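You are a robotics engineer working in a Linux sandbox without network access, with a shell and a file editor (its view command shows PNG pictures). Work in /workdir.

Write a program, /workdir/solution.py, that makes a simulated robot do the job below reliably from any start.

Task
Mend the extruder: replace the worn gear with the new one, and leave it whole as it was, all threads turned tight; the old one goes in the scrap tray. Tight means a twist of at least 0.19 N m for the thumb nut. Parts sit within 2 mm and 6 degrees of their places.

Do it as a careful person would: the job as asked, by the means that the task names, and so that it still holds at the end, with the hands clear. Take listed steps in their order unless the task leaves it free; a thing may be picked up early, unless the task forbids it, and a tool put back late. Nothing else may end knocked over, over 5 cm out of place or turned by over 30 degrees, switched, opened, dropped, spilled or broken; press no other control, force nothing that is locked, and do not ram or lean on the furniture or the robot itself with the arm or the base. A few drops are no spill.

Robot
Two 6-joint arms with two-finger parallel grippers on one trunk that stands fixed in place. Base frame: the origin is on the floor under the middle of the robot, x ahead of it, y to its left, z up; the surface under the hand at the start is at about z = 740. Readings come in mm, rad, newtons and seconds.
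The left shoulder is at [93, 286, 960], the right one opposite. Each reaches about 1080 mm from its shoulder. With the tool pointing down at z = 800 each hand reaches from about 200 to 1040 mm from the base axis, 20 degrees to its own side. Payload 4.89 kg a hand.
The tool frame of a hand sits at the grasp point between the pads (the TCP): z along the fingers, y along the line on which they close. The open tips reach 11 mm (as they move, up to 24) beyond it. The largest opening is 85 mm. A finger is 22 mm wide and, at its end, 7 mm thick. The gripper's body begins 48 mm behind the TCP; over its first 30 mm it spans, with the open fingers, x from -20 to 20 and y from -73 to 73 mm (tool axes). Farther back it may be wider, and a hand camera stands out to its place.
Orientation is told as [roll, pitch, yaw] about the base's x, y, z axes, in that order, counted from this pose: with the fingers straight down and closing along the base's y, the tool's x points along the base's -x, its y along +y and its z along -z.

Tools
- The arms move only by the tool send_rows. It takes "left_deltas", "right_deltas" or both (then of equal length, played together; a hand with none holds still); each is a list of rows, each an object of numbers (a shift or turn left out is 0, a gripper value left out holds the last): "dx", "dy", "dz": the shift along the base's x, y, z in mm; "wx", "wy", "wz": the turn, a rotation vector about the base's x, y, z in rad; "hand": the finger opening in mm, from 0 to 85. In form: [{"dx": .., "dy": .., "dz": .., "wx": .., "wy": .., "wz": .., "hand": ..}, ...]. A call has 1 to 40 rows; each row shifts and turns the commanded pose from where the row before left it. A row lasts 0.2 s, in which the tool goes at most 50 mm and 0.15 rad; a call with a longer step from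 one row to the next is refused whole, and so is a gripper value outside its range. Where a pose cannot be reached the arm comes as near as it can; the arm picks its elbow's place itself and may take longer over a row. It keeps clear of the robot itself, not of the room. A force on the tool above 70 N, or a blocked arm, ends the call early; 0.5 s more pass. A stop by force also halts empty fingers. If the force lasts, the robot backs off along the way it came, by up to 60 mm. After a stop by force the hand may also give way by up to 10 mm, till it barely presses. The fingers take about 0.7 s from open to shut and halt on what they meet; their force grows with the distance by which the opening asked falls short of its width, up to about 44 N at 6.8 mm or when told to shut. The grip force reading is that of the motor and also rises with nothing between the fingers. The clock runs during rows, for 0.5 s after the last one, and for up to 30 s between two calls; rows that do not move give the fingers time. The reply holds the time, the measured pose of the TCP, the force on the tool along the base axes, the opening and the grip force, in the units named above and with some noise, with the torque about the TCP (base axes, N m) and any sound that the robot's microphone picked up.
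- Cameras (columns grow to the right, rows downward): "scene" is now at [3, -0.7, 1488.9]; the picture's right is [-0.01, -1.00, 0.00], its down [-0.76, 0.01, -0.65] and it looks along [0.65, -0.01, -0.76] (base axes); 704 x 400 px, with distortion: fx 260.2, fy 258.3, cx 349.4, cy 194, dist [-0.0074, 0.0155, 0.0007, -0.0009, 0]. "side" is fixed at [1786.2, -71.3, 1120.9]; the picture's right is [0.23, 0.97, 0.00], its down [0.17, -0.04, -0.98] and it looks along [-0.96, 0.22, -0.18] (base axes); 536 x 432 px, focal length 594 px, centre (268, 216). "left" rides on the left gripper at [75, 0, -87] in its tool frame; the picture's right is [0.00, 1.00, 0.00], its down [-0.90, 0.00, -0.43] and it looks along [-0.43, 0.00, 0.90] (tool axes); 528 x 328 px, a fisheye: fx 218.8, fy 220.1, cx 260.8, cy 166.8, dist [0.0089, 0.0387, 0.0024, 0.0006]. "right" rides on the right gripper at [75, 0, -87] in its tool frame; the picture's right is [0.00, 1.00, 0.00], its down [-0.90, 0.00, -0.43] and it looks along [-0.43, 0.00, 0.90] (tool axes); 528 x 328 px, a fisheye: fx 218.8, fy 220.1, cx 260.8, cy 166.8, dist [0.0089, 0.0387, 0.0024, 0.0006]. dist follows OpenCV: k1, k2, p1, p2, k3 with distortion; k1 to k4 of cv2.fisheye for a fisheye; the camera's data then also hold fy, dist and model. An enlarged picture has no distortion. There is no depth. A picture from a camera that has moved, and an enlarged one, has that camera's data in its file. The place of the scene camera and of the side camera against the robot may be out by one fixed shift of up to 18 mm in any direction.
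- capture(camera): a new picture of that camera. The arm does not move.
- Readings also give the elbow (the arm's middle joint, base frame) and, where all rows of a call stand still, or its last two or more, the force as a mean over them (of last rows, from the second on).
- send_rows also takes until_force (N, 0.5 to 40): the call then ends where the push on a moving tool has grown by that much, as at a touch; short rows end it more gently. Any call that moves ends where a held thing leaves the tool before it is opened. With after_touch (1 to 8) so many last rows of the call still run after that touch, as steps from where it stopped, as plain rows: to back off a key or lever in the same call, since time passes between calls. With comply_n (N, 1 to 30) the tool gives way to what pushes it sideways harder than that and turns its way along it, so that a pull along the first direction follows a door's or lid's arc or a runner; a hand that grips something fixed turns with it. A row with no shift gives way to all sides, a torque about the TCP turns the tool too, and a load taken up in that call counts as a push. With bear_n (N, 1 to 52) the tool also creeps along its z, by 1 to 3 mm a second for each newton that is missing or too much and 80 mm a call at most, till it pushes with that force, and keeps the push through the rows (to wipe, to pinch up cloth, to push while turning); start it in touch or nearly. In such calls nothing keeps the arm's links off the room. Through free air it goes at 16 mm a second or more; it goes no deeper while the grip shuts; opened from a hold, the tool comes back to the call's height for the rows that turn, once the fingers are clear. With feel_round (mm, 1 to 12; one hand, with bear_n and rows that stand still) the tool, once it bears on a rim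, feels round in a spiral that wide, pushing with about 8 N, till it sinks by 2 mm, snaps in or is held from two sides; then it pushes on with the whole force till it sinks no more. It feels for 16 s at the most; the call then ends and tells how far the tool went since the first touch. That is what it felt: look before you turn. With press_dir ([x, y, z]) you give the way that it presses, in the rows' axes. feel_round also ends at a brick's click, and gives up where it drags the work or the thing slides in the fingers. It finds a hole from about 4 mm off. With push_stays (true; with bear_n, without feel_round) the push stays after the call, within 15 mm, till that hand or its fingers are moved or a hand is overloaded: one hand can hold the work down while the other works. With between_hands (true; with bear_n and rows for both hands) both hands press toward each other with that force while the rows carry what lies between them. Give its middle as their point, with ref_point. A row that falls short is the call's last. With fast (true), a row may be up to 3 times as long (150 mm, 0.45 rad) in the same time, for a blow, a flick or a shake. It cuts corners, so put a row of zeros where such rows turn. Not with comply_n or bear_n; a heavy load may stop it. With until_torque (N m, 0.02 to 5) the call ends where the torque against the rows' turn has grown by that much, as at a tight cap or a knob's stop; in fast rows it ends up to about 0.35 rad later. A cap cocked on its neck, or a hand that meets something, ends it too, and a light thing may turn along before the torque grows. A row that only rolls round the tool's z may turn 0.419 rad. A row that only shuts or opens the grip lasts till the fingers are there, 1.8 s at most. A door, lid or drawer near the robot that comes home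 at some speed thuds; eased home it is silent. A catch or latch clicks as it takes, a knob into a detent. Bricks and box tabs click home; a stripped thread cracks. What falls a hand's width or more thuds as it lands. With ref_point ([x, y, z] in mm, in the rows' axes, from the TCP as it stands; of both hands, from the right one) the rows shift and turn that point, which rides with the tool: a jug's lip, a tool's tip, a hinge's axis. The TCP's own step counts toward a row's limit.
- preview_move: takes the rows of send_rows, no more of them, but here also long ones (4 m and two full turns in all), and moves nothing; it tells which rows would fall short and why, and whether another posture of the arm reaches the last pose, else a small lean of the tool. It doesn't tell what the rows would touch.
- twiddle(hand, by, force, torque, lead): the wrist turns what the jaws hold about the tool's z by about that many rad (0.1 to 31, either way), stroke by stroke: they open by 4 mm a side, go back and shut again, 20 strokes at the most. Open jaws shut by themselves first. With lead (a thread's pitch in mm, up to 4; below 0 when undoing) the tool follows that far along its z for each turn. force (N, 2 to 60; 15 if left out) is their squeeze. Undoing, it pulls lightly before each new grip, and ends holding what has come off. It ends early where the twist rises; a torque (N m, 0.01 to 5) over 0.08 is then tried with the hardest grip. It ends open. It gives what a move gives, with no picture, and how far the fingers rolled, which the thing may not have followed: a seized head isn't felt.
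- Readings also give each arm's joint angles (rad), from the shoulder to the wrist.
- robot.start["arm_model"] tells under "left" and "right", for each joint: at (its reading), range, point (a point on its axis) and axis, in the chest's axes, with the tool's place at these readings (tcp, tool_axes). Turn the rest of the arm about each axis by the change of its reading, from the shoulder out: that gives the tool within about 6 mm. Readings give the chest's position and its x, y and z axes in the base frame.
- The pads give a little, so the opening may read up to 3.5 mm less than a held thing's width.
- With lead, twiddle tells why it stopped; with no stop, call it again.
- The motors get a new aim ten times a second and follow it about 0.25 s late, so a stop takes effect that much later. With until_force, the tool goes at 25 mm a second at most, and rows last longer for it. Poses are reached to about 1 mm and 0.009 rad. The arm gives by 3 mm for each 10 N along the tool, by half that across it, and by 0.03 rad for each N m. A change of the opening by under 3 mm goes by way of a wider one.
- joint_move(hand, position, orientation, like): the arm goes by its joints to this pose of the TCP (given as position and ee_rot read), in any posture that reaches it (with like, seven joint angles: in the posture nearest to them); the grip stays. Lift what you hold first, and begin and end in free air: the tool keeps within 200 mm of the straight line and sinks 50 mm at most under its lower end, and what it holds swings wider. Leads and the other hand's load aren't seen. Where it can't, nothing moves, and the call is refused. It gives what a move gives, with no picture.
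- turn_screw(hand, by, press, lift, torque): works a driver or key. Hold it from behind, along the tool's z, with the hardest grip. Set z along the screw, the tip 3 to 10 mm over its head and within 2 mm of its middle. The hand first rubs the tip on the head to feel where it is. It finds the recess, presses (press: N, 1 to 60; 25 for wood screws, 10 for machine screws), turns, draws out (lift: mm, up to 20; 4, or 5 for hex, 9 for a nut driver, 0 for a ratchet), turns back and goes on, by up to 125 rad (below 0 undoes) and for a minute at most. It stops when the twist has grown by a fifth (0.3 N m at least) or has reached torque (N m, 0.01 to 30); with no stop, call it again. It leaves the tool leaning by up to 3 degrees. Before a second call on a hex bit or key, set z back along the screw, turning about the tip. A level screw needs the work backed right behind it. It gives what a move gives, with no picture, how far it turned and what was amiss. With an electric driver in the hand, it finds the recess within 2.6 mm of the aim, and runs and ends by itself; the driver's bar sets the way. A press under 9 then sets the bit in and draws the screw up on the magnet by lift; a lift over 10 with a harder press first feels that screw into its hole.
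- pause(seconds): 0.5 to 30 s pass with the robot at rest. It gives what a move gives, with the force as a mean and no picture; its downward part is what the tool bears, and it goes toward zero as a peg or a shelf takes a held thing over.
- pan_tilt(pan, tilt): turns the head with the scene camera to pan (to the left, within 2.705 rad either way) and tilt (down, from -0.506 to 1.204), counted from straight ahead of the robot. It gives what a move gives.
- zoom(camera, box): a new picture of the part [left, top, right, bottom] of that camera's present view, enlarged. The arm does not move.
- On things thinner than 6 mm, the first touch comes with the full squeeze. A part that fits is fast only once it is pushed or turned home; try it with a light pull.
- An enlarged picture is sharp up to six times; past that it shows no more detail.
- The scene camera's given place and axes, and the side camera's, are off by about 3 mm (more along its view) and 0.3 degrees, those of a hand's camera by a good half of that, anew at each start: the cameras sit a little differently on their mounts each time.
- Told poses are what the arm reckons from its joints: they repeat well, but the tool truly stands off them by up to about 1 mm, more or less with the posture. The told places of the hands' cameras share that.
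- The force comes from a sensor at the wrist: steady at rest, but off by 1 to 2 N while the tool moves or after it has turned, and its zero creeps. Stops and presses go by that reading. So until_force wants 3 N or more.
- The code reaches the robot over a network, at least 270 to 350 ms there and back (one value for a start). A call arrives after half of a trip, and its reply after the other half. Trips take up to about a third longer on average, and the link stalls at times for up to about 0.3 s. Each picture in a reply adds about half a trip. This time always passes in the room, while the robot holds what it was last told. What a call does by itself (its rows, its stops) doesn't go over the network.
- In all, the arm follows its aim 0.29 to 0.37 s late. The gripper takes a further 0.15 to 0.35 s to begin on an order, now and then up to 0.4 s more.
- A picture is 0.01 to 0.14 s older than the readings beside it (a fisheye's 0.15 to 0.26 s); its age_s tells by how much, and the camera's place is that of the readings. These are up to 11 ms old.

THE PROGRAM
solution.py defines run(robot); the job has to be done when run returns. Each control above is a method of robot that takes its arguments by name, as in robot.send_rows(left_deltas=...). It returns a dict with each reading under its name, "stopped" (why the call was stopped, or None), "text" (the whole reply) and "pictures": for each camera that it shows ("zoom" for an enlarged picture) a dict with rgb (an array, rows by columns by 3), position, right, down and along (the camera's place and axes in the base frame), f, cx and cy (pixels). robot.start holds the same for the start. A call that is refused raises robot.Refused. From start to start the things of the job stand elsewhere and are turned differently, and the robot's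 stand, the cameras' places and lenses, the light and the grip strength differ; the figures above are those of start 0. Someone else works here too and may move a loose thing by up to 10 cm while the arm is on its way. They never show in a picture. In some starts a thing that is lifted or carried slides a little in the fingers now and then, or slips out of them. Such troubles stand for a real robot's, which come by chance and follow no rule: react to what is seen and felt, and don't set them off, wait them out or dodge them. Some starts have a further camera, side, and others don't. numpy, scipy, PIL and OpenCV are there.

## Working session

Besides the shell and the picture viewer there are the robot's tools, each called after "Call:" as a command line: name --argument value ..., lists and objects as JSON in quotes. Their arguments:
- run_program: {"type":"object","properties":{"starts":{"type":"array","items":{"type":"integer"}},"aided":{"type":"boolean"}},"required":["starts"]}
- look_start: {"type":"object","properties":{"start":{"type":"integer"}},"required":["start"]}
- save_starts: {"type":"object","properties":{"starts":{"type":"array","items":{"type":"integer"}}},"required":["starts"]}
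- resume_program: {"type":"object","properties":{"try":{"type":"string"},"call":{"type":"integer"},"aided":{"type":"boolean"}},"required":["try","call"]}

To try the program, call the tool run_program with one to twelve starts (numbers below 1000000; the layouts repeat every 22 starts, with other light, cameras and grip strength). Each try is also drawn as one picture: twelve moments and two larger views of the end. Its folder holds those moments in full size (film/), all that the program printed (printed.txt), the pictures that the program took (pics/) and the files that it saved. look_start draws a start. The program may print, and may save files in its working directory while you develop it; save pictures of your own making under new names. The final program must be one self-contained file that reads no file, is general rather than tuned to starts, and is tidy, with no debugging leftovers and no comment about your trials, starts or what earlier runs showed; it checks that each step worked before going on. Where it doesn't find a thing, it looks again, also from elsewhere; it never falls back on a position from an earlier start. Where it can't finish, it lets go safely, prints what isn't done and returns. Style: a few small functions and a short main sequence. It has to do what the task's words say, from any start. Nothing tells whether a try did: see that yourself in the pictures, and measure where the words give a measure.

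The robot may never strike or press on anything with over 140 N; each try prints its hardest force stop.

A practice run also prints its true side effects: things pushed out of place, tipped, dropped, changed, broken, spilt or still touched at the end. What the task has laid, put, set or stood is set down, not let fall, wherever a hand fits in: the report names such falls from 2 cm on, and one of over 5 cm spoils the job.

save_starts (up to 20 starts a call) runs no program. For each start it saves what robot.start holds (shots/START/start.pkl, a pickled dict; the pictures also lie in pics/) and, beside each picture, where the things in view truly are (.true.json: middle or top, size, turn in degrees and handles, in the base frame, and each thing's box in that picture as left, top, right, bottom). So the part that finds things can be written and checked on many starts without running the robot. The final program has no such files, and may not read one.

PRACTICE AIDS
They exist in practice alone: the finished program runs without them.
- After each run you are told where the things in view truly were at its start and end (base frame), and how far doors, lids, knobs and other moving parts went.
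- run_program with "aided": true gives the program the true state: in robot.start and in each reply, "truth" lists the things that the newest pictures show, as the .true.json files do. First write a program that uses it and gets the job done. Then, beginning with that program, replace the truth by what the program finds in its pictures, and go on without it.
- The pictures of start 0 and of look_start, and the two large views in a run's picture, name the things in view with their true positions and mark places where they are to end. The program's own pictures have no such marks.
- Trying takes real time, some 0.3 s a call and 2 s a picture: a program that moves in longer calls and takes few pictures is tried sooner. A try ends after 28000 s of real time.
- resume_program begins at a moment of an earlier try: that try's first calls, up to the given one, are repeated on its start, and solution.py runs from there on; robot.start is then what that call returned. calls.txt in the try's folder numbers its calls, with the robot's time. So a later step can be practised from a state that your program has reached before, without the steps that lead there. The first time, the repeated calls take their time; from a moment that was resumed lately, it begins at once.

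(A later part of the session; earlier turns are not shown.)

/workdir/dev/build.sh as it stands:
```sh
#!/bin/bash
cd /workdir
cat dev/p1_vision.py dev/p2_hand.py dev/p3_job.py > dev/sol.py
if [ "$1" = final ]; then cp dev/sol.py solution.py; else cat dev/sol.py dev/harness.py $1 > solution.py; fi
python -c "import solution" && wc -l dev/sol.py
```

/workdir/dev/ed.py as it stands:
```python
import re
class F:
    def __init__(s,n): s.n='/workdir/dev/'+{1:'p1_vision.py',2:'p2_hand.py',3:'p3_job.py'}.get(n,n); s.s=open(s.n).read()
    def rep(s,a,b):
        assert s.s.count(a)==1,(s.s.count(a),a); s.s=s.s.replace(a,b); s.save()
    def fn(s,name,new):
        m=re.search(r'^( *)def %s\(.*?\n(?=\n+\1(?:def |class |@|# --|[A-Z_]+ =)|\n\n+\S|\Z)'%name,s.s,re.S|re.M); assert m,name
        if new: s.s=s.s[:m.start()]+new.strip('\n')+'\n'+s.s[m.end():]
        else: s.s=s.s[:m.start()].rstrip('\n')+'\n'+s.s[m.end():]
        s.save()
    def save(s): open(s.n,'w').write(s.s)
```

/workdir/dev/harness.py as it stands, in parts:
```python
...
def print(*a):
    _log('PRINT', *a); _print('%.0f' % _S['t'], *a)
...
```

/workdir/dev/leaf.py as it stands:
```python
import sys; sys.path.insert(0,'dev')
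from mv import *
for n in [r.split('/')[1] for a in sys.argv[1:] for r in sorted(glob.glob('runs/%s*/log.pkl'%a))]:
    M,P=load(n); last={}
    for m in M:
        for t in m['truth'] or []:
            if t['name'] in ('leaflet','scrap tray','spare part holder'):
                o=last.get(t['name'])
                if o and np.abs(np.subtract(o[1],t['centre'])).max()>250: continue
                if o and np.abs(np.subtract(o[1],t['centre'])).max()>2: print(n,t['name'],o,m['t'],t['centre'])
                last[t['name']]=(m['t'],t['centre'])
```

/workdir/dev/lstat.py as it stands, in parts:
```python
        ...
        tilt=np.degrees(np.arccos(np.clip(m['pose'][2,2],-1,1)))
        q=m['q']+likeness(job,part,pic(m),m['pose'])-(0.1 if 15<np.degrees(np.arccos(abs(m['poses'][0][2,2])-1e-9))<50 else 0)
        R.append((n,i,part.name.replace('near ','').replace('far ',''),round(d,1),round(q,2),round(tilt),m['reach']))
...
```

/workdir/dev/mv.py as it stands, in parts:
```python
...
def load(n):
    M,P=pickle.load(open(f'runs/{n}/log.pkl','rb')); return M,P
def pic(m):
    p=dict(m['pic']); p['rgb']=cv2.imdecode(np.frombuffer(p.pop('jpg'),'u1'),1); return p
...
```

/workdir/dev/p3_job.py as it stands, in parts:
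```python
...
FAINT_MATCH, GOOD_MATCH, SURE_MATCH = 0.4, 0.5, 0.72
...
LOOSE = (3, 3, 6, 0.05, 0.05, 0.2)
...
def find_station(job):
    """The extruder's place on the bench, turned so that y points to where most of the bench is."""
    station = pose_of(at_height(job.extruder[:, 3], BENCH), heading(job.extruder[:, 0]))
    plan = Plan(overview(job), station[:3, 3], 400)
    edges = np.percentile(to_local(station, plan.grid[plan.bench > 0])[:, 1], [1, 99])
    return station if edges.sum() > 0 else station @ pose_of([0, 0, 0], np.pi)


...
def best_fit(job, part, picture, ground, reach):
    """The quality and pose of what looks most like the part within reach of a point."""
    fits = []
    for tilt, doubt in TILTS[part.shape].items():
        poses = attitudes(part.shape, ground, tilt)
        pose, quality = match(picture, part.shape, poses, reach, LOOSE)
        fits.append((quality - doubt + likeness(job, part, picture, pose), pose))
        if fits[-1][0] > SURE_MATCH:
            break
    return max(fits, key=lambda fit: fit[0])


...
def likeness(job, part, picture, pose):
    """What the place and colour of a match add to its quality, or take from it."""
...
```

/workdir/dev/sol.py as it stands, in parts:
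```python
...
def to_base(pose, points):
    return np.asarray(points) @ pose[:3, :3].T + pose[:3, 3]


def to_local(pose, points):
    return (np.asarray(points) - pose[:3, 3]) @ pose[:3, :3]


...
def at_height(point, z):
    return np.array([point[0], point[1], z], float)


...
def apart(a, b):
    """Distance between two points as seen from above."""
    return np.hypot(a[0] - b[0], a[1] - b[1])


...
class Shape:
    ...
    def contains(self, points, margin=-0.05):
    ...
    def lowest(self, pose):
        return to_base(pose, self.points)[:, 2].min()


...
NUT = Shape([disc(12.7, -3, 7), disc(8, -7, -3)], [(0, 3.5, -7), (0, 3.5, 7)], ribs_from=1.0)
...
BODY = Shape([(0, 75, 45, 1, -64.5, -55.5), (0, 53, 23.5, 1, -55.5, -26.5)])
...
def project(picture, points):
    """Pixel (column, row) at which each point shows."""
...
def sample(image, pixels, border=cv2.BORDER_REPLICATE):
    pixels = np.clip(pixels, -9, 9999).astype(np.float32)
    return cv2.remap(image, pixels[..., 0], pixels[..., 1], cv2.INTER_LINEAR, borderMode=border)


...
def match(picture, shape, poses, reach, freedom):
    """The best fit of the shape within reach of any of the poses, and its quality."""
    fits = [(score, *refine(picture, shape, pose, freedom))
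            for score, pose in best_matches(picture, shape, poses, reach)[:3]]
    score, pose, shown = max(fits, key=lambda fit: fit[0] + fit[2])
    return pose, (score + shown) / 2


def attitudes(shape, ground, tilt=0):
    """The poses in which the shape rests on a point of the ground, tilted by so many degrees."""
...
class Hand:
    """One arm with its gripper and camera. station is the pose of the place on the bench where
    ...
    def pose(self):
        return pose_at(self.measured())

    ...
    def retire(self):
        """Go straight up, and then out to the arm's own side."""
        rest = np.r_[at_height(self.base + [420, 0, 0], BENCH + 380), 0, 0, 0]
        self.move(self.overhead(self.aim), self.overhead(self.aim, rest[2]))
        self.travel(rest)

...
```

View /workdir/pics/a.png

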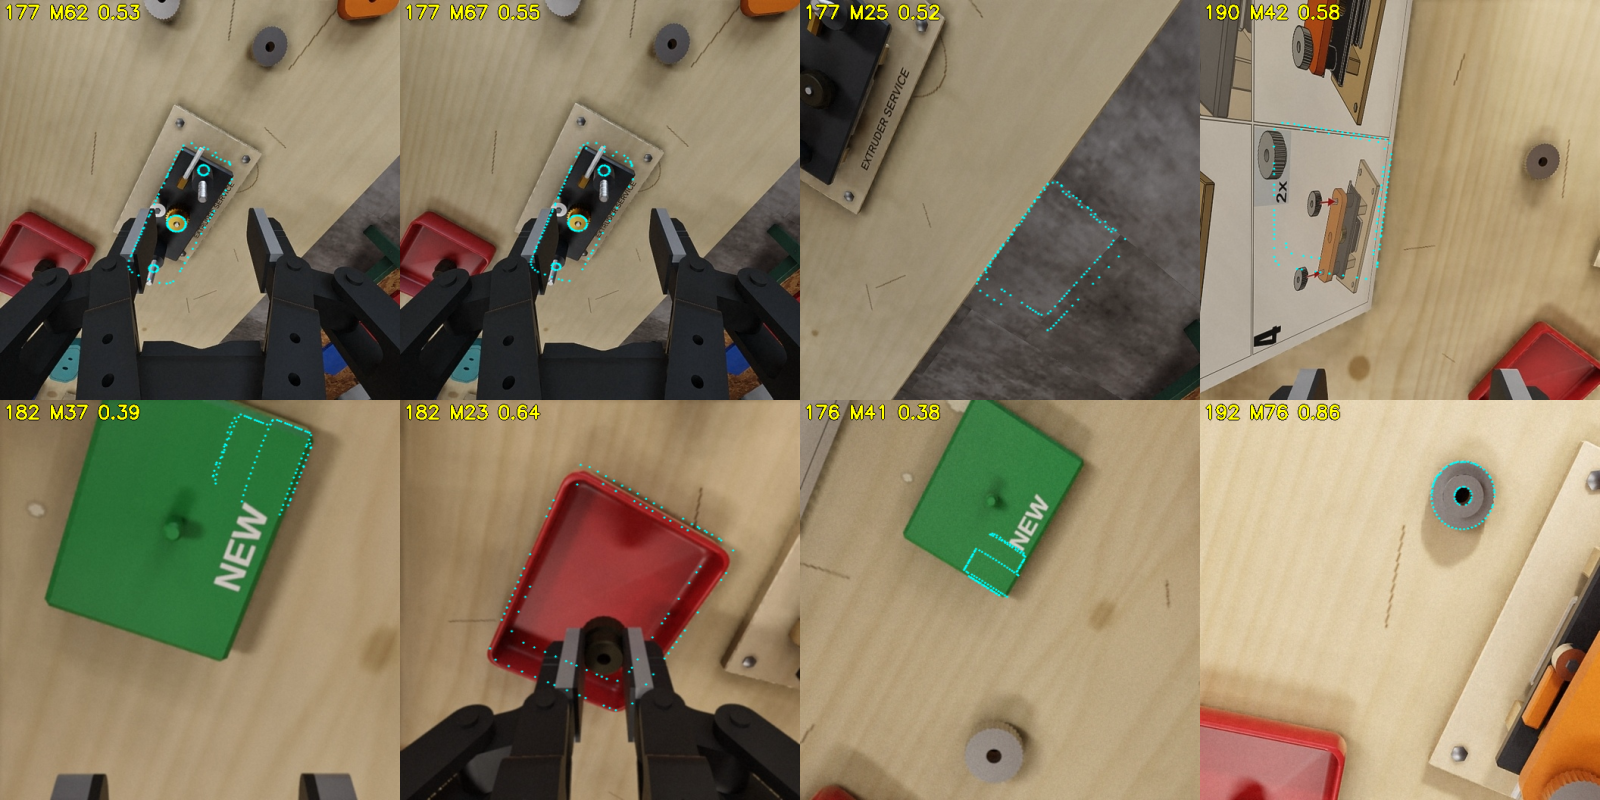

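```bash
cd /workdir; dev/py <<'E'
S={'COVER':[[],[]],'TRAY':[[],[]]}
for n in [r.split('/')[1] for a in ('018','019','020','021') for r in sorted(glob.glob('runs/%s*/log.pkl'%a))]:
    M,P=load(n)
    for i,m in enumerate(M):
        if m['shape'] in S:
            T=[t for t in (m['truth'] or []) if t['name']=={'COVER':'extruder cover','TRAY':'scrap tray'}[m['shape']]]
            d=min([apart(t['centre'],m['pose'][:3,3]) for t in T]+[99])
            p=pic(m); px=project(p,to_base(m['pose'],0.8*globals()[m['shape']].points))
            r,g,b=sample(p['rgb'],px[None])[0].T.astype(float)
            if d<15 or m['q']>.35: S[m['shape']][d>=15 and 1 or 0].append((round(float((r>1.5*g).mean()),2),n[1:3]+n[9:],i))
        if m['shape']=='NUT' and m.get('by') in('recognise','best_fit'):
            T=[t for t in (m['truth'] or []) if t['name']=='thumb nut' and apart(t['centre'],m['pose'][:3,3])<8 and t['tilt']>170]
            if T or (n=='021_start192' and i in(76,77,78)):
                p=pic(m); ground=at_height(m['poses'][0][:,3],NUT.lowest(m['poses'][0]))
                F=[match(p,NUT,attitudes(NUT,ground,t),m['reach'],LOOSE) for t in (0,180)]
                v=m['pose'][:3,3]-p['position']
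                print(n,i,'dist %d obl %d'%(np.linalg.norm(v),np.degrees(np.arctan2(np.hypot(*v[:2]),-v[2]))),'up %.2f z %.1f  inv %.2f z %.1f'%(F[0][1],F[0][0][2,3],F[1][1],F[1][0][2,3]))
for k,(t,f) in S.items(): print(k,sorted(t)[:6],np.median([x[0] for x in t]),'F',sorted(f)[-5:])
E
```

```text
018_start140 67 dist 222 obl 21 up 0.52 z 747.1  inv 0.66 z 748.1
018_start140 68 dist 134 obl 50 up 0.61 z 745.2  inv 0.80 z 747.8
019_start140 54 dist 218 obl 20 up 0.71 z 744.6  inv 0.75 z 747.7
019_start140 55 dist 135 obl 50 up 0.66 z 743.9  inv 0.82 z 747.1
019_start154 44 dist 223 obl 21 up 0.55 z 740.9  inv 0.68 z 748.2
019_start154 45 dist 138 obl 49 up 0.62 z 744.0  inv 0.78 z 747.2
019_start159 47 dist 225 obl 19 up 0.38 z 741.1  inv 0.33 z 747.2
019_start159 48 dist 221 obl 19 up 0.74 z 743.5  inv 0.81 z 746.5
019_start159 49 dist 137 obl 50 up 0.64 z 744.1  inv 0.79 z 747.0
019_start175 52 dist 226 obl 26 up 0.54 z 739.1  inv 0.63 z 747.6
019_start175 53 dist 133 obl 50 up 0.65 z 744.0  inv 0.84 z 747.0
021_start182 80 dist 366 obl 19 up 0.54 z 733.5  inv 0.62 z 749.4
021_start182 81 dist 216 obl 19 up 0.70 z 745.6  inv 0.74 z 748.5
021_start182 82 dist 134 obl 49 up 0.45 z 747.1  inv 0.71 z 746.3
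021_start190 23 dist 377 obl 19 up 0.62 z 733.5  inv 0.64 z 743.9
021_start190 24 dist 221 obl 19 up 0.57 z 743.3  inv 0.67 z 746.8
021_start190 81 dist 222 obl 19 up 0.58 z 744.0  inv 0.65 z 747.1
021_start190 82 dist 137 obl 49 up 0.54 z 744.4  inv 0.75 z 747.0
021_start192 54 dist 225 obl 26 up 0.20 z 744.8  inv 0.17 z 744.1
021_start192 59 dist 208 obl 15 up 0.15 z 743.7  inv 0.15 z 744.3
021_start192 63 dist 366 obl 17 up 0.56 z 730.8  inv 0.62 z 744.8
021_start192 64 dist 219 obl 19 up 0.59 z 741.7  inv 0.65 z 747.4
021_start192 76 dist 356 obl 6 up 0.87 z 740.5  inv 0.80 z 745.1
021_start192 77 dist 219 obl 19 up 0.58 z 742.4  inv 0.62 z 747.8
021_start192 78 dist 135 obl 50 up 0.58 z 744.6  inv 0.78 z 747.1
COVER [(0.4, '20197', 14), (0.42, '20197', 31), (0.56, '19160', 15), (0.57, '19160', 37), (0.58, '19154', 39), (0.59, '19171', 36)] 0.97 F [(0.21, '21177', 84), (0.36, '18140', 45), (0.6, '18152', 17), (0.65, '18152', 19), (0.65, '18152', 27)]
TRAY [(0.37, '18143', 41), (0.7, '19160', 26), (0.72, '21186', 27), (0.76, '19175', 21), (0.76, '20180', 21), (0.78, '19140', 21)] 1.0 F [(0.03, '21197', 16), (0.04, '21192', 18), (0.1, '21179', 19), (0.61, '21192', 19), (0.67, '21176', 19)]
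```

```bash
cd /workdir/dev; python - <<'E'
from ed import F
f=F(3)
f.fn('likeness','''
def colour_credit(job, part, picture, pose):
    """What the colours under a match add to its quality, or take from it."""
    pixels = project(picture, to_base(pose, 0.85 * part.shape.points))
    red, green, blue = sample(picture["rgb"], pixels[None])[0].T.astype(float)
    if not part.shape.round:
        return 0 if np.mean(red > 1.45 * green) > 0.3 else -1
    if np.mean(green > 1.3 * red + 10) > 0.45:
        return -1
    if part.shape is NUT:
        return -0.06
    brass = blue < 0.55 * green - 4
    dull = ~brass & (green < 110) & (red < 1.6 * green + 5) & (blue < green)
    own, other = (brass, dull) if part is job.new_gear else (dull, brass)
    return 0.2 * own.mean() - 0.16 if own.mean() > other.mean() else -1


def place_credit(job, part, point):
    """What the place of a match takes from its quality: the part is not inside the extruder or
    its twin, and is in doubt where one grip after another has failed."""
    twins = [other.pose[:, 3] for other in job.parts
             if other is not part and other.shape is part.shape and other.pose is not None]
    if BODY.contains(to_local(job.extruder, point), 2) or any(apart(point, twin) < 10 for twin in twins):
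        return -1
    return -0.08 * (sum(apart(point, aim) < part.shape.radius for aim in part.blocked) > 3)
''')
f.rep('''        fits.append((quality - doubt + likeness(job, part, picture, pose), pose))
        if fits[-1][0] > SURE_MATCH:
            break
    return max(fits, key=lambda fit: fit[0])
''','''        quality += colour_credit(job, part, picture, pose) + place_credit(job, part, pose[:3, 3])
        best = max(best, (quality - doubt, pose), key=lambda fit: fit[0])
        if best[0] > SURE_MATCH and (tilt >= 90 or not part.shape.round):
            break
    return best
''')
f.rep('''    fits = []
    for tilt, doubt''','''    best = -np.inf, None
    for tilt, doubt''')
E
cd ..; dev/build.sh; sed -i 's/likeness(job,part,pic(m),m\[.pose.\])/colour_credit(job,part,pic(m),m["pose"])+place_credit(job,part,m["pose"][:3,3])/' dev/lstat.py; python dev/lstat.py 019 020 021; dev/py <<'E'
R=[]
for n in [r.split('/')[1] for a in ('020','021') for r in sorted(glob.glob('runs/%s*/log.pkl'%a))]:
    M,P=load(n)
    for i,m in enumerate(M):
        if m['shape'] in('NUT','GEAR') and m.get('by') in('recognise','best_fit') and m['pose'][2,2]>.99 and m['q']>.58:
            sh=globals()[m['shape']]; p=pic(m); ground=at_height(m['poses'][0][:,3],sh.lowest(m['poses'][0]))
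            R.append((round(float(m['q']-match(p,sh,attitudes(sh,ground,180),m['reach'],LOOSE)[1]),2),m['shape'],n[1:3]+n[9:],i,m['reach']))
print(len(R),sorted(R)[:14])
E
```

```text
1278 dev/sol.py
cover 186 71 true pct [0.77 0.8  0.83 0.99]
  T 19_160:M15 q0.77 t0; 19_175:M13 q0.77 t2; 20_195:M37 q0.77 t0; 19_154:M15 q0.78 t1; 20_180:M13 q0.79 t2; 21_197:M12 q0.79 t2; 19_171:M14 q0.8 t1; 20_178:M13 q0.8 t1;
  F 21_177:M67 q-0.45 t1 d99; 21_177:M121 q-0.46 t2 d99; 21_177:M62 q-0.47 t4 d99; 21_177:M77 q-0.47 t3 d99; 21_177:M96 q-0.47 t1 d99; 21_177:M86 q-0.48 t2 d99; 21_177:M101 q-0.48 t1 d99; 21_177:M111 q-0.48 t1 d99;
new gear 198 94 true pct [0.28 0.4  0.66 0.73]
  T 19_157:M28 q0.26 t1; 19_157:M37 q0.27 t1; 19_157:M31 q0.28 t1; 19_157:M34 q0.29 t1; 19_157:M54 q0.38 t1; 19_157:M60 q0.38 t1; 19_157:M42 q0.39 t1; 19_157:M44 q0.39 t1;
  F 21_190:M57 q0.62 t2 d9.3; 21_190:M70 q0.6 t85 d10.1; 21_177:M51 q0.55 t176 d9.3; 19_175:M25 q0.32 t105 d99; 21_190:M65 q0.29 t102 d99; 21_182:M44 q0.26 t108 d99; 21_190:M61 q0.04 t93 d17.2; 21_190:M66 q0.02 t96 d40.9;
scrap tray 152 54 true pct [0.65 0.67 0.76 0.82]
  T 20_195:M21 q0.63 t3; 21_182:M23 q0.64 t2; 21_182:M22 q0.66 t3; 21_197:M22 q0.66 t1; 19_171:M25 q0.67 t3; 20_179:M22 q0.67 t4; 20_194:M21 q0.67 t1; 21_176:M28 q0.67 t2;
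  F 19_154:M28 q0.88 t5 d7.2; 20_176:M22 q0.73 t13 d12.3; 19_160:M26 q0.72 t12 d13.2; 20_180:M21 q0.72 t13 d13.0; 20_195:M17 q0.72 t12 d9.5; 19_154:M26 q0.71 t12 d10.6; 20_176:M21 q0.71 t12 d11.7; 19_140:M21 q0.69 t12 d12.5;
thumb nut 447 84 true pct [0.58 0.66 0.8  0.87]
  T 19_159:M47 q0.41 t9; 19_140:M53 q0.46 t1; 19_175:M42 q0.56 t90; 19_175:M52 q0.57 t180; 21_182:M80 q0.58 t179; 21_190:M23 q0.58 t179; 21_192:M63 q0.58 t179; 21_182:M83 q0.59 t4;
  F 21_192:M76 q0.8 t2 d55.8; 21_192:M78 q0.72 t180 d55.8; 21_192:M77 q0.58 t179 d56.2; 21_182:M77 q0.43 t174 d74.9; 20_179:M60 q0.42 t90 d70.1; 19_165:M57 q0.41 t98 d99; 19_140:M50 q0.39 t102 d99; 19_159:M52 q0.39 t3 d13.9;
worn gear 179 45 true pct [0.68 0.71 0.74 0.77]
  T 21_177:M30 q0.67 t1; 19_164:M18 q0.68 t0; 20_177:M16 q0.68 t1; 20_177:M18 q0.68 t1; 21_177:M16 q0.68 t1; 21_177:M34 q0.68 t1; 21_177:M38 q0.68 t0; 21_177:M36 q0.69 t1;
  F 20_197:M59 q0.33 t2 d61.6; 20_177:M43 q0.32 t89 d99; 20_197:M52 q0.32 t86 d57.6; 20_177:M20 q0.31 t93 d99; 20_177:M41 q0.3 t176 d99; 20_197:M54 q0.3 t87 d99; 20_177:M50 q0.29 t178 d99; 20_177:M53 q0.29 t101 d99;
467 [(0.02, 'GEAR', '21190', 57, 55), (0.05, 'GEAR', '21176', 36, 55), (0.05, 'GEAR', '21182', 27, 55), (0.05, 'GEAR', '21197', 29, 55), (0.06, 'NUT', '21192', 76, 55), (0.08, 'GEAR', '21182', 31, 55), (0.09, 'GEAR', '21177', 52, 8), (0.09, 'GEAR', '21186', 32, 55), (0.1, 'GEAR', '21182', 49, 55), (0.12, 'GEAR', '20179', 26, 32), (0.12, 'GEAR', '21176', 26, 8), (0.12, 'GEAR', '21179', 40, 32), (0.13, 'GEAR', '20176', 20, 8), (0.13, 'GEAR', '21177', 46, 55)]
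```

```bash
cd /workdir; cat > dev/x_right.py <<'E'

def choose_hand(job):
    station = find_station(job)
    hands = [Hand(job.robot, side, station) for side in ("left", "right")]
    if station[0, 1] > 0: hands.reverse()
    job.hand = hands[0]
    hands[1].retire()
E
dev/build.sh dev/x_right.py
```

```text
1278 dev/sol.py
```

Call:
run_program --starts '[179,157,177,181,184,185,187,189,191,193,196,198]' --aided true

```text
start 179: the program ran to its end; ended at 583 s after 229 calls; force stops 0; side effects: none; picture: runs/022_start179/film.png
truly, at the start (base frame, mm): new gear middle [649.0, -59.0, 758.0], turned -12.0 degrees; extruder cover middle [704.0, -53.0, 804.0], turned -135.0 degrees; thumb nut middle [734.0, -22.0, 817.0], turned -135.0 degrees; thumb nut middle [673.0, -83.0, 817.0], turned -135.0 degrees; worn gear middle [704.0, -53.0, 787.0], turned -135.0 degrees; scrap top [839.0, 45.0, 744.0], turned 151.0 degrees; spare part holder middle [697.0, -300.0, 750.0], turned -135.0 degrees; leaflet middle [915.0, -282.0, 873.0], turned -133.0 degrees
truly, at the end (base frame, mm): new gear middle [704.0, -53.0, 787.0], turned -23.0 degrees; extruder cover middle [704.0, -53.0, 804.0], turned -135.0 degrees; thumb nut middle [734.0, -22.0, 817.0], turned 14.0 degrees; thumb nut middle [673.0, -83.0, 817.0], turned 2.0 degrees; worn gear middle [839.0, 45.0, 753.0], turned -67.0 degrees; scrap top [839.0, 45.0, 744.0], turned 151.0 degrees; spare part holder middle [697.0, -300.0, 750.0], turned -135.0 degrees
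575 The extruder is mended.

start 157: the program ran to its end; ended at 619 s after 247 calls; force stops 0; side effects: none; picture: runs/022_start157/film.png
truly, at the start (base frame, mm): new gear middle [649.0, -59.0, 758.0], turned -12.0 degrees; extruder cover middle [704.0, -53.0, 804.0], turned -135.0 degrees; thumb nut middle [734.0, -23.0, 817.0], turned -135.0 degrees; thumb nut middle [673.0, -83.0, 817.0], turned -135.0 degrees; worn gear middle [704.0, -53.0, 787.0], turned -135.0 degrees; scrap top [839.0, 45.0, 744.0], turned 151.0 degrees; spare part holder middle [697.0, -301.0, 750.0], turned -135.0 degrees; leaflet middle [915.0, -283.0, 873.0], turned -133.0 degrees
truly, at the end (base frame, mm): new gear middle [704.0, -53.0, 787.0], turned 3.0 degrees; extruder cover middle [703.0, -53.0, 804.0], turned -135.0 degrees; thumb nut middle [734.0, -23.0, 817.0], turned 26.0 degrees; thumb nut middle [673.0, -83.0, 817.0], turned 33.0 degrees; worn gear middle [838.0, 47.0, 753.0], turned -67.0 degrees; scrap top [839.0, 45.0, 744.0], turned 151.0 degrees; spare part holder middle [697.0, -301.0, 750.0], turned -135.0 degrees
301 new gear: it has shifted in the fingers
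611 The extruder is mended.

start 177: the program ran to its end; ended at 687 s after 274 calls; force stops 0; side effects: none; picture: runs/022_start177/film.png
truly, at the start (base frame, mm): new gear middle [704.0, -11.0, 749.0], turned 80.0 degrees; extruder cover middle [831.0, 39.0, 804.0], turned 135.0 degrees; thumb nut middle [861.0, 8.0, 817.0], turned 135.0 degrees; thumb nut middle [800.0, 69.0, 817.0], turned 135.0 degrees; worn gear middle [831.0, 39.0, 787.0], turned 135.0 degrees; scrap top [869.0, -144.0, 744.0], turned 125.0 degrees; leaflet middle [614.0, -217.0, 873.0], turned 135.0 degrees; spare part holder middle [583.0, 46.0, 750.0], turned 135.0 degrees; scrap tray middle [869.0, -144.0, 751.0], turned 125.0 degrees
truly, at the end (base frame, mm): new gear middle [831.0, 39.0, 787.0], turned 167.0 degrees; extruder cover middle [831.0, 39.0, 804.0], turned 135.0 degrees; thumb nut middle [861.0, 8.0, 817.0], turned -139.0 degrees; thumb nut middle [800.0, 69.0, 817.0], turned -55.0 degrees; worn gear middle [870.0, -144.0, 753.0], turned 76.0 degrees; scrap top [869.0, -144.0, 744.0], turned 125.0 degrees; leaflet middle [614.0, -217.0, 873.0], turned 135.0 degrees; green cloth middle [487.0, -770.0, 903.0], its own corners [[723.0, -787.0, 905.0], [482.0, -544.0, 903.0], [262.0, -751.0, 905.0], [503.0, -994.0, 903.0]], 100% lying open
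311 new gear: stopped in row 10 (left hand): the held thing left the tool; the commanded pose is now the measured one
430 far thumb nut: it is no longer where it was
679 The extruder is mended.

start 181: the program ran to its end; ended at 617 s after 253 calls; force stops 0; side effects: none; picture: runs/022_start181/film.png
truly, at the start (base frame, mm): new gear middle [738.0, -60.0, 749.0], turned -33.0 degrees; extruder cover middle [831.0, 39.0, 804.0], turned 135.0 degrees; thumb nut middle [861.0, 8.0, 817.0], turned 135.0 degrees; thumb nut middle [800.0, 69.0, 817.0], turned 135.0 degrees; worn gear middle [831.0, 39.0, 787.0], turned 135.0 degrees; scrap top [866.0, -132.0, 744.0], turned 105.0 degrees; leaflet middle [603.0, -187.0, 873.0], turned 135.0 degrees; scrap tray middle [866.0, -132.0, 751.0], turned 105.0 degrees; contour slice middle [946.0, -331.0, 745.0], turned 135.0 degrees; spare part holder middle [583.0, 46.0, 750.0], turned 135.0 degrees
truly, at the end (base frame, mm): new gear middle [831.0, 39.0, 787.0], turned 27.0 degrees; extruder cover middle [831.0, 39.0, 804.0], turned 135.0 degrees; thumb nut middle [861.0, 8.0, 817.0], turned -17.0 degrees; thumb nut middle [800.0, 69.0, 817.0], turned -55.0 degrees; worn gear middle [864.0, -130.0, 754.0], turned -112.0 degrees; scrap top [866.0, -132.0, 744.0], turned 105.0 degrees; leaflet middle [603.0, -187.0, 873.0], turned 135.0 degrees; green cloth middle [487.0, -770.0, 903.0], its own corners [[723.0, -787.0, 905.0], [482.0, -544.0, 903.0], [262.0, -751.0, 905.0], [503.0, -994.0, 903.0]], 100% lying open
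233 cover: stopped in row 14 (left hand): the held thing left the tool; the commanded pose is now the measured one
267 worn gear: stopped in row 10 (left hand): the held thing left the tool; the commanded pose is now the measured one
607 The extruder is mended.

start 184: the program ran to its end; ended at 717 s after 273 calls; force stops 0; side effects: none; picture: runs/022_start184/film.png
truly, at the start (base frame, mm): new gear middle [631.0, 240.0, 749.0], turned -43.0 degrees; extruder cover middle [831.0, 180.0, 804.0], turned 135.0 degrees; thumb nut middle [861.0, 150.0, 817.0], turned 135.0 degrees; thumb nut middle [800.0, 211.0, 817.0], turned 135.0 degrees; worn gear middle [831.0, 180.0, 787.0], turned 135.0 degrees; scrap top [878.0, 31.0, 744.0], turned 13.0 degrees; leaflet middle [601.0, -58.0, 873.0], turned 132.0 degrees; spare part holder middle [583.0, 187.0, 750.0], turned 135.0 degrees
truly, at the end (base frame, mm): new gear middle [831.0, 180.0, 787.0], turned -13.0 degrees; extruder cover middle [831.0, 180.0, 804.0], turned 135.0 degrees; thumb nut middle [861.0, 150.0, 817.0], turned -16.0 degrees; thumb nut middle [800.0, 211.0, 817.0], turned -74.0 degrees; worn gear middle [881.0, 31.0, 753.0], turned 73.0 degrees; scrap top [878.0, 31.0, 744.0], turned 13.0 degrees; green cloth middle [487.0, -629.0, 903.0], its own corners [[723.0, -645.0, 905.0], [482.0, -403.0, 903.0], [262.0, -610.0, 905.0], [503.0, -853.0, 903.0]], 100% lying open
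709 The extruder is mended.

start 185: the program ran to its end; ended at 579 s after 226 calls; force stops 0; side effects: none; picture: runs/022_start185/film.png
truly, at the start (base frame, mm): new gear middle [729.0, 57.0, 749.0], turned 165.0 degrees; extruder cover middle [795.0, 74.0, 804.0], turned 135.0 degrees; thumb nut middle [826.0, 44.0, 817.0], turned 135.0 degrees; thumb nut middle [765.0, 105.0, 817.0], turned 135.0 degrees; worn gear middle [795.0, 74.0, 787.0], turned 135.0 degrees; scrap top [774.0, -84.0, 744.0], turned -32.0 degrees; leaflet middle [543.0, -138.0, 873.0], turned 137.0 degrees; spare part holder middle [548.0, 81.0, 750.0], turned 135.0 degrees; scrap tray middle [774.0, -84.0, 751.0], turned -32.0 degrees
truly, at the end (base frame, mm): new gear middle [796.0, 74.0, 787.0], turned 165.0 degrees; extruder cover middle [796.0, 74.0, 804.0], turned 135.0 degrees; thumb nut middle [826.0, 44.0, 817.0], turned -68.0 degrees; thumb nut middle [765.0, 105.0, 817.0], turned -53.0 degrees; worn gear middle [774.0, -83.0, 753.0], turned 64.0 degrees; scrap top [774.0, -84.0, 744.0], turned -32.0 degrees; green cloth middle [452.0, -735.0, 903.0], its own corners [[688.0, -752.0, 905.0], [446.0, -509.0, 903.0], [227.0, -716.0, 905.0], [468.0, -959.0, 903.0]], 100% lying open; leaflet middle [543.0, -138.0, 873.0], turned 137.0 degrees
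571 The extruder is mended.

start 187: the program ran to its end; ended at 767 s after 291 calls; force stops 0; side effects: none; picture: runs/022_start187/film.png
truly, at the start (base frame, mm): new gear middle [548.0, 193.0, 749.0], turned -29.0 degrees; extruder cover middle [866.0, 145.0, 804.0], turned 135.0 degrees; thumb nut middle [897.0, 115.0, 817.0], turned 135.0 degrees; thumb nut middle [836.0, 175.0, 817.0], turned 135.0 degrees; worn gear middle [866.0, 145.0, 787.0], turned 135.0 degrees; scrap top [936.0, -58.0, 744.0], turned -162.0 degrees; leaflet middle [639.0, -84.0, 873.0], turned 136.0 degrees; spare part holder middle [619.0, 152.0, 750.0], turned 135.0 degrees
truly, at the end (base frame, mm): new gear middle [866.0, 145.0, 787.0], turned 152.0 degrees; extruder cover middle [866.0, 145.0, 804.0], turned 135.0 degrees; thumb nut middle [897.0, 115.0, 817.0], turned -120.0 degrees; thumb nut middle [836.0, 175.0, 817.0], turned -137.0 degrees; worn gear middle [935.0, -57.0, 753.0], turned 69.0 degrees; scrap top [936.0, -58.0, 744.0], turned -162.0 degrees; green cloth middle [522.0, -664.0, 903.0], its own corners [[758.0, -681.0, 905.0], [517.0, -438.0, 903.0], [297.0, -645.0, 905.0], [539.0, -888.0, 903.0]], 100% lying open
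484 cover: it is no longer where it was
758 The extruder is mended.

start 189: the program ran to its end; ended at 583 s after 230 calls; force stops 0; side effects: none; picture: runs/022_start189/film.png
truly, at the start (base frame, mm): new gear middle [635.0, 276.0, 749.0], turned 178.0 degrees; extruder cover middle [831.0, 180.0, 804.0], turned 135.0 degrees; thumb nut middle [861.0, 150.0, 817.0], turned 135.0 degrees; thumb nut middle [800.0, 211.0, 817.0], turned 135.0 degrees; worn gear middle [831.0, 180.0, 787.0], turned 135.0 degrees; scrap top [691.0, 135.0, 744.0], turned -43.0 degrees; leaflet middle [595.0, -56.0, 873.0], turned 135.0 degrees; spare part holder middle [583.0, 187.0, 750.0], turned 135.0 degrees; scrap tray middle [691.0, 135.0, 751.0], turned -43.0 degrees
truly, at the end (base frame, mm): new gear middle [831.0, 180.0, 787.0], turned -152.0 degrees; extruder cover middle [831.0, 180.0, 804.0], turned 135.0 degrees; thumb nut middle [861.0, 150.0, 817.0], turned -117.0 degrees; thumb nut middle [800.0, 211.0, 817.0], turned -139.0 degrees; worn gear middle [691.0, 135.0, 753.0], turned 77.0 degrees; scrap top [691.0, 135.0, 744.0], turned -43.0 degrees; green cloth middle [487.0, -629.0, 903.0], its own corners [[723.0, -645.0, 905.0], [482.0, -403.0, 903.0], [262.0, -610.0, 905.0], [503.0, -853.0, 903.0]], 100% lying open
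576 The extruder is mended.

start 191: the program ran to its end; ended at 679 s after 283 calls; force stops 0; side effects: none; picture: runs/022_start191/film.png
truly, at the start (base frame, mm): new gear middle [634.0, 55.0, 749.0], turned 117.0 degrees; extruder cover middle [831.0, 39.0, 804.0], turned 135.0 degrees; thumb nut middle [861.0, 8.0, 817.0], turned 135.0 degrees; thumb nut middle [800.0, 69.0, 817.0], turned 135.0 degrees; worn gear middle [831.0, 39.0, 787.0], turned 135.0 degrees; scrap top [738.0, -18.0, 744.0], turned -143.0 degrees; leaflet middle [625.0, -198.0, 873.0], turned 134.0 degrees; spare part holder middle [583.0, 46.0, 750.0], turned 135.0 degrees; scrap tray middle [738.0, -18.0, 751.0], turned -143.0 degrees
truly, at the end (base frame, mm): new gear middle [831.0, 39.0, 787.0], turned 18.0 degrees; extruder cover middle [831.0, 39.0, 804.0], turned 135.0 degrees; thumb nut middle [861.0, 8.0, 817.0], turned -75.0 degrees; thumb nut middle [800.0, 69.0, 817.0], turned -41.0 degrees; worn gear middle [738.0, -18.0, 753.0], turned 67.0 degrees; scrap top [738.0, -18.0, 744.0], turned -143.0 degrees; leaflet middle [625.0, -198.0, 873.0], turned 134.0 degrees; green cloth middle [487.0, -770.0, 903.0], its own corners [[723.0, -787.0, 905.0], [482.0, -544.0, 903.0], [262.0, -751.0, 905.0], [503.0, -994.0, 903.0]], 100% lying open
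297 new gear: it is no longer where it was
321 new gear: stopped in row 10 (left hand): the held thing left the tool; the commanded pose is now the measured one
385 new gear: stopped in row 12 (left hand): the held thing left the tool; the commanded pose is now the measured one
671 The extruder is mended.

start 193: the program ran to its end; ended at 603 s after 239 calls; force stops 0; side effects: none; picture: runs/022_start193/film.png
truly, at the start (base frame, mm): new gear middle [589.0, -16.0, 749.0], turned 166.0 degrees; extruder cover middle [795.0, 74.0, 804.0], turned 135.0 degrees; thumb nut middle [826.0, 44.0, 817.0], turned 135.0 degrees; thumb nut middle [765.0, 105.0, 817.0], turned 135.0 degrees; scrap top [761.0, -75.0, 744.0], turned 58.0 degrees; leaflet middle [560.0, -162.0, 873.0], turned 135.0 degrees; scrap tray middle [761.0, -75.0, 751.0], turned 58.0 degrees; spare part holder middle [548.0, 81.0, 750.0], turned 135.0 degrees; contour slice middle [911.0, -295.0, 745.0], turned 135.0 degrees; contour slice middle [966.0, -241.0, 745.0], turned 135.0 degrees
truly, at the end (base frame, mm): new gear middle [795.0, 74.0, 787.0], turned -14.0 degrees; extruder cover middle [796.0, 74.0, 804.0], turned 135.0 degrees; thumb nut middle [826.0, 44.0, 817.0], turned -74.0 degrees; thumb nut middle [765.0, 105.0, 817.0], turned -88.0 degrees; worn gear middle [761.0, -75.0, 753.0], turned 64.0 degrees; scrap top [761.0, -75.0, 744.0], turned 58.0 degrees; green cloth middle [452.0, -735.0, 903.0], its own corners [[688.0, -752.0, 905.0], [446.0, -509.0, 903.0], [227.0, -716.0, 905.0], [468.0, -959.0, 903.0]], 100% lying open; leaflet middle [560.0, -162.0, 873.0], turned 135.0 degrees
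334 cover: stopped in row 8 (left hand): the held thing left the tool; the commanded pose is now the measured one
595 The extruder is mended.

start 196: the program ran to its end; ended at 589 s after 233 calls; force stops 0; side effects: none; picture: runs/022_start196/film.png
truly, at the start (base frame, mm): new gear middle [701.0, 128.0, 749.0], turned 135.0 degrees; extruder cover middle [831.0, 110.0, 804.0], turned 135.0 degrees; thumb nut middle [861.0, 79.0, 817.0], turned 135.0 degrees; thumb nut middle [800.0, 140.0, 817.0], turned 135.0 degrees; worn gear middle [831.0, 110.0, 787.0], turned 135.0 degrees; scrap top [828.0, -34.0, 744.0], turned 120.0 degrees; leaflet middle [578.0, -121.0, 873.0], turned 135.0 degrees; spare part holder middle [583.0, 117.0, 750.0], turned 135.0 degrees
truly, at the end (base frame, mm): new gear middle [831.0, 110.0, 787.0], turned -165.0 degrees; extruder cover middle [831.0, 109.0, 804.0], turned 135.0 degrees; thumb nut middle [861.0, 79.0, 817.0], turned -143.0 degrees; thumb nut middle [800.0, 140.0, 817.0], turned -79.0 degrees; worn gear middle [831.0, -34.0, 753.0], turned 68.0 degrees; scrap top [828.0, -34.0, 744.0], turned 120.0 degrees; green cloth middle [487.0, -699.0, 903.0], its own corners [[723.0, -716.0, 905.0], [482.0, -473.0, 903.0], [262.0, -681.0, 905.0], [503.0, -924.0, 903.0]], 100% lying open; leaflet middle [578.0, -121.0, 873.0], turned 135.0 degrees
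581 The extruder is mended.

start 198: the program ran to its end; ended at 570 s after 223 calls; force stops 0; side effects: none; picture: runs/022_start198/film.png
truly, at the start (base frame, mm): new gear middle [501.0, 188.0, 749.0], turned -66.0 degrees; extruder cover middle [795.0, 145.0, 804.0], turned 135.0 degrees; thumb nut middle [826.0, 115.0, 817.0], turned 135.0 degrees; thumb nut middle [765.0, 175.0, 817.0], turned 135.0 degrees; worn gear middle [795.0, 145.0, 787.0], turned 135.0 degrees; scrap top [715.0, 43.0, 744.0], turned 33.0 degrees; leaflet middle [537.0, -56.0, 873.0], turned 137.0 degrees; scrap tray middle [715.0, 43.0, 751.0], turned 33.0 degrees; spare part holder middle [548.0, 152.0, 750.0], turned 135.0 degrees; contour slice middle [911.0, -224.0, 745.0], turned 135.0 degrees
truly, at the end (base frame, mm): new gear middle [796.0, 145.0, 787.0], turned 24.0 degrees; extruder cover middle [796.0, 145.0, 804.0], turned 135.0 degrees; thumb nut middle [826.0, 115.0, 817.0], turned -108.0 degrees; thumb nut middle [765.0, 175.0, 817.0], turned -40.0 degrees; worn gear middle [714.0, 43.0, 753.0], turned 70.0 degrees; scrap top [715.0, 43.0, 744.0], turned 33.0 degrees; green cloth middle [452.0, -664.0, 903.0], its own corners [[688.0, -681.0, 905.0], [446.0, -438.0, 903.0], [227.0, -645.0, 905.0], [468.0, -888.0, 903.0]], 100% lying open
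562 The extruder is mended.
```

```bash
cd /workdir; python dev/leaf.py 022; grep -l leant runs/022*/log.txt; grep -h "< wrench" runs/022*/log.txt | awk '{printf "%.2f ",$4}'; echo; grep -ho "heard: .*" runs/022*/log.txt | sort | uniq -c; python dev/lg.py 022_start184 "see_to worn" "grasp new" 'M[0-9]|P[0-9]|see_to' | cut -c1-90; python dev/lg.py 022_start181 258 320 'POSE|PRINT|TOUCH|LOAD' | cut -c1-150; python dev/lg.py 022_start157 285 303 | cut -c1-150
```

```text
0.33 0.35 0.34 0.31 0.34 0.30 0.29 0.42 0.35 0.32 0.37 0.32 0.35 0.35 0.30 0.35 0.30 0.34 0.33 0.34 0.33 0.37 0.34 0.36 
 246.3 > see_to worn gear scrap
 249.7 M16 GEAR q 0.76 [830.31 180.62 788.22] tilt 1.1/-21 yaw 2.1 
 249.7 P5
 253.1 M17 TRAY q 0.89 [877.94 30.9 748.04] tilt 2.8/-98 yaw 13.7 
 256.4 M18 GEAR q 0.75 [830.21 180.83 788.38] tilt 1.1/-24 yaw 2.1 
 261.4 M19 GEAR q 0.66 [830.37 180.72 787.52] tilt 1.0/11 yaw 0.2 
 271.5 M20 TRAY q 0.74 [881.14 31.29 745.32] tilt 1.8/-121 yaw -166.5 
 274.4 M21 TRAY q 0.67 [877.86 31.12 749.22] tilt 0.7/156 yaw -166.8 
 284.9 M22 GEAR q 0.88 [880.28 31.27 754.64] tilt 0.1/0 yaw 3.2 
 284.9 M23 TRAY q 0.87 [880.99 31.47 744.64] tilt 1.5/-83 yaw -166.4 
 284.9 > see_to new gear put_on
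 284.9 P6
 289.1 M24 GEAR q 0.32 [860.07 158.39 752.17] tilt 106.1/-123 yaw 56.5 
 294.3 M25 GEAR q 0.27 [953.48 -211.13 750.12] tilt 103.3/-149 yaw 31.3 
 299.7 P7
 302.5 M26 GEAR q 0.64 [829.22 169.81 749.46] tilt 162.4/2 yaw 178.8 
 309.9 P8
 313.5 M27 GEAR q 0.33 [857.22 146.14 749.43] tilt 86.9/42 yaw 53.3 
 319.7 M28 GEAR q 0.47 [827.77 163.95 731.03] tilt 176.3/-108 yaw 179.7 
 324.5 M29 GEAR q 0.64 [889.07 26.39 734.19] tilt 7.8/145 yaw -0.3 
 329.6 M30 GEAR q 0.31 [697.69 154.74 739.7] tilt 85.9/-40 yaw -40.3 
 334.9 M31 GEAR q 0.41 [876.11 158.22 752.38] tilt 92.5/-134 yaw 52.9 
 340.1 M32 GEAR q 0.32 [809.51 254.76 745.54] tilt 90.9/136 yaw -58.0 
 345.5 M33 GEAR q 0.27 [753.42 103.48 741.3] tilt 87.0/-51 yaw -46.3 
 351.0 M34 GEAR q 0.52 [881.23 29.76 746.17] tilt 176.3/-157 yaw 177.5 
 357.0 M35 GEAR q 0.21 [710.11 332.66 750.99] tilt 98.1/134 yaw -47.4 
 362.6 M36 GEAR q 0.29 [924.61 329.44 748.12] tilt 94.9/-130 yaw 45.8 
 368.7 M37 GEAR q 0.62 [887.71 33.03 739.58] tilt 8.8/-158 yaw -0.3 
 374.6 M38 GEAR q 0.36 [579.78 211.99 756.77] tilt 97.4/-136 yaw 43.8 
 381.1 M39 GEAR q 0.27 [1071.6 180.76 750.09] tilt 74.3/44 yaw 46.6 
 386.8 M40 GEAR q 0.28 [862.79 391.07 747.14] tilt 95.6/-130 yaw 47.6 
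 393.4 M41 GEAR q 0.33 [677. -41.96 761.61] tilt 90.7/41 yaw -146.6 
 398.9 M42 GEAR q 0.23 [933.16 -7.48 751.08] tilt 89.9/-73 yaw -84.8 
 405.1 M43 GEAR q 0.31 [584.78 48.19 752.72] tilt 4.5/-18 yaw 2.8 
 411.3 M44 GEAR q 0.13 [991.44 126.16 747.02] tilt 87.2/-102 yaw -102.0 
 417.8 M45 GEAR q 0.63 [631.64 240.94 747.71] tilt 0.2/29 yaw 0.1 
 423.1 M46 GEAR q 0.69 [630.95 240.54 749.12] tilt 0.3/-30 yaw 2.7 
 258.5 POSE worn gear [831.2 38.93 787.] yaw 2.9 seat [0.33 0.51 0.] TRUE worn gear [831.0 39.0 787.0] yaw 135.0 tilt 0
 264.2 LOAD worn gear [0.23 0. -25.7] tilt 0.1/-90 yaw -42.2
 266.9 PRINT worn gear: stopped in row 10 (left hand): the held thing left the tool; the commanded pose is now the measured one
 280.5 POSE worn gear [791.01 208.65 749.7] tilt 90.0/28 yaw 89.9  TRUE worn gear [791.0 209.0 750.0] yaw 118.0 tilt 90
 284.2 POSE scrap tray [863.36 -129.14 751.] yaw -73.6 seat None TRUE scrap tray [866.0 -132.0 751.0] yaw 105.0 tilt 0
 288.0 POSE worn gear [790.98 208.8 749.7] tilt 90.0/28 yaw 36.6  TRUE worn gear [791.0 209.0 750.0] yaw 118.0 tilt 90
 296.4 POSE worn gear [790.38 209.03 749.7] tilt 90.0/28 yaw 18.3  TRUE worn gear [791.0 209.0 750.0] yaw 118.0 tilt 90
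 302.5 LOAD worn gear [4.29 0. -18.51] tilt 89.8/-179 yaw -135.0
 308.8 POSE scrap tray [863.74 -131.1 751.] yaw -73.4 seat None TRUE scrap tray [866.0 -132.0 751.0] yaw 105.0 tilt 0
 312.0 POSE scrap tray [862.19 -131.69 751.] yaw -75.3 seat None TRUE scrap tray [866.0 -132.0 751.0] yaw 105.0 tilt 0
 287.8 #120 n1 h29.0 [656.9 -58.8 868.1] y0.351 F 0 0 0 w 29.2 g 0.1 
 291.4 #121 n13 [646.8 -56.3 803.0] y-0.609 F -1 -3 3 w 29.2 g 0.0 
 291.4 M26 GEAR q 0.73 [650. -59. 757.1] tilt 0.7/-80 yaw -1.0 
 291.4 POSE new gear [649.6 -58.84 758.] yaw -1.6  TRUE new gear [649.0 -59.0 758.0] yaw -12.0 tilt 0
 295.4 #123 n7 uf=6 [646.8 -56.3 783.5] y-0.609 F 0 0 0 w 29.2 g 0.1 
 297.4 #124 n1 h8.0 [646.8 -56.3 783.7] y-0.609 F 0 0 0 w 16.0 g 28.9 
 297.4 LOAD new gear [3.7 0. -25.71] tilt 0.4/-74 yaw 33.3
 297.4 > insert new gear
 301.2 #125 n14 [701.6 -50.5 839.1] y-0.784 F 0 0 0 w 16.0 g 28.8 
 301.2 M27 GEAR q 0.73 [706.08 -54.94 810.34] tilt 2.1/167 yaw -1.9 
 301.2 PRINT new gear: it has shifted in the fingers
 301.2 > free_hand new gear
```

```bash
cd /workdir; python dev/lg.py 022_start187 "see_to worn" 540 'P[0-9]|see_to|POSE|PRINT' | cut -c1-100; grep -h "bear_n" runs/02[0-2]*/log.txt | wc -l;  grep -c "bear_n" runs/02[0-2]*/log.txt | grep -v ":0"
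```

```text
 249.7 > see_to worn gear scrap
 253.1 POSE worn gear [866.04 145.12 787.] yaw -2.1 seat [0.16 0.17 0.] TRUE worn gear [866.0 145.0 
 253.1 P5
 256.8 POSE scrap tray [933.02 -56.35 751.] yaw -161.8 seat None TRUE scrap tray [936.0 -58.0 751.0]
 260.3 POSE worn gear [866.03 144.79 787.] yaw -0.4 seat [0.16 -0.16 0.] TRUE worn gear [866.0 145.0
 265.4 POSE worn gear [866.17 144.83 787.] yaw -1.1 seat [0.29 -0.12 0.] TRUE worn gear [866.0 145.0
 275.9 POSE scrap tray [933.5 -57.2 751.] yaw -162.3 seat None TRUE scrap tray [936.0 -58.0 751.0] y
 279.6 POSE scrap tray [931.61 -57.29 751.] yaw -162.7 seat None TRUE scrap tray [936.0 -58.0 751.0]
 290.5 POSE worn gear [935.21 -57.73 753.] yaw -14.5  TRUE worn gear [935.0 -57.0 753.0] yaw 69.0 ti
 290.5 POSE scrap tray [933.45 -56.25 751.] yaw -161.8 seat None TRUE worn gear [935.0 -57.0 753.0] 
 290.5 > see_to new gear put_on
 290.5 P6
 295.5 P7
 299.2 P8
 441.0 POSE new gear [548.23 192.78 749.] yaw -1.5  TRUE new gear [548.0 193.0 749.0] yaw -29.0 tilt
 441.0 P9
 448.6 POSE new gear [547.83 192.79 749.] yaw -5.3  TRUE new gear [548.0 193.0 749.0] yaw -29.0 tilt
 475.3 POSE new gear [865.96 144.69 787.] yaw -0.6 seat [0.08 -0.26 0.] TRUE new gear [866.0 145.0 7
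 475.3 > see_to cover put_on
 478.6 POSE cover [706.07 238.4 745.5] yaw 0.5  TRUE cover [706.0 238.0 745.0] yaw -180.0 tilt 0
 478.6 P10
 483.9 PRINT cover: it is no longer where it was
 490.0 P11
 494.1 POSE cover [760.46 242.52 745.5] yaw 0.4  TRUE cover [761.0 243.0 745.0] yaw -180.0 tilt 0
 494.1 P12
 498.9 POSE cover [760.6 242.57 745.5] yaw 0.4  TRUE cover [761.0 243.0 745.0] yaw -180.0 tilt 0
 520.5 POSE cover [866.41 144.42 804.5] yaw -44.6 seat [0.4 -0.25 0.] TRUE cover [866.0 145.0 804.0]
 520.5 > see_to far nut put_on
 523.7 POSE far nut [732.04 113.61 747.] yaw -5.3  TRUE nut [732.0 113.0 747.0] yaw -53.0 tilt 0
 523.7 P13
 530.0 POSE far nut [731.95 113.32 747.] yaw 4.7  TRUE nut [732.0 113.0 747.0] yaw -53.0 tilt 0
2
runs/020_start178/log.txt:1
runs/021_start192/log.txt:1
```

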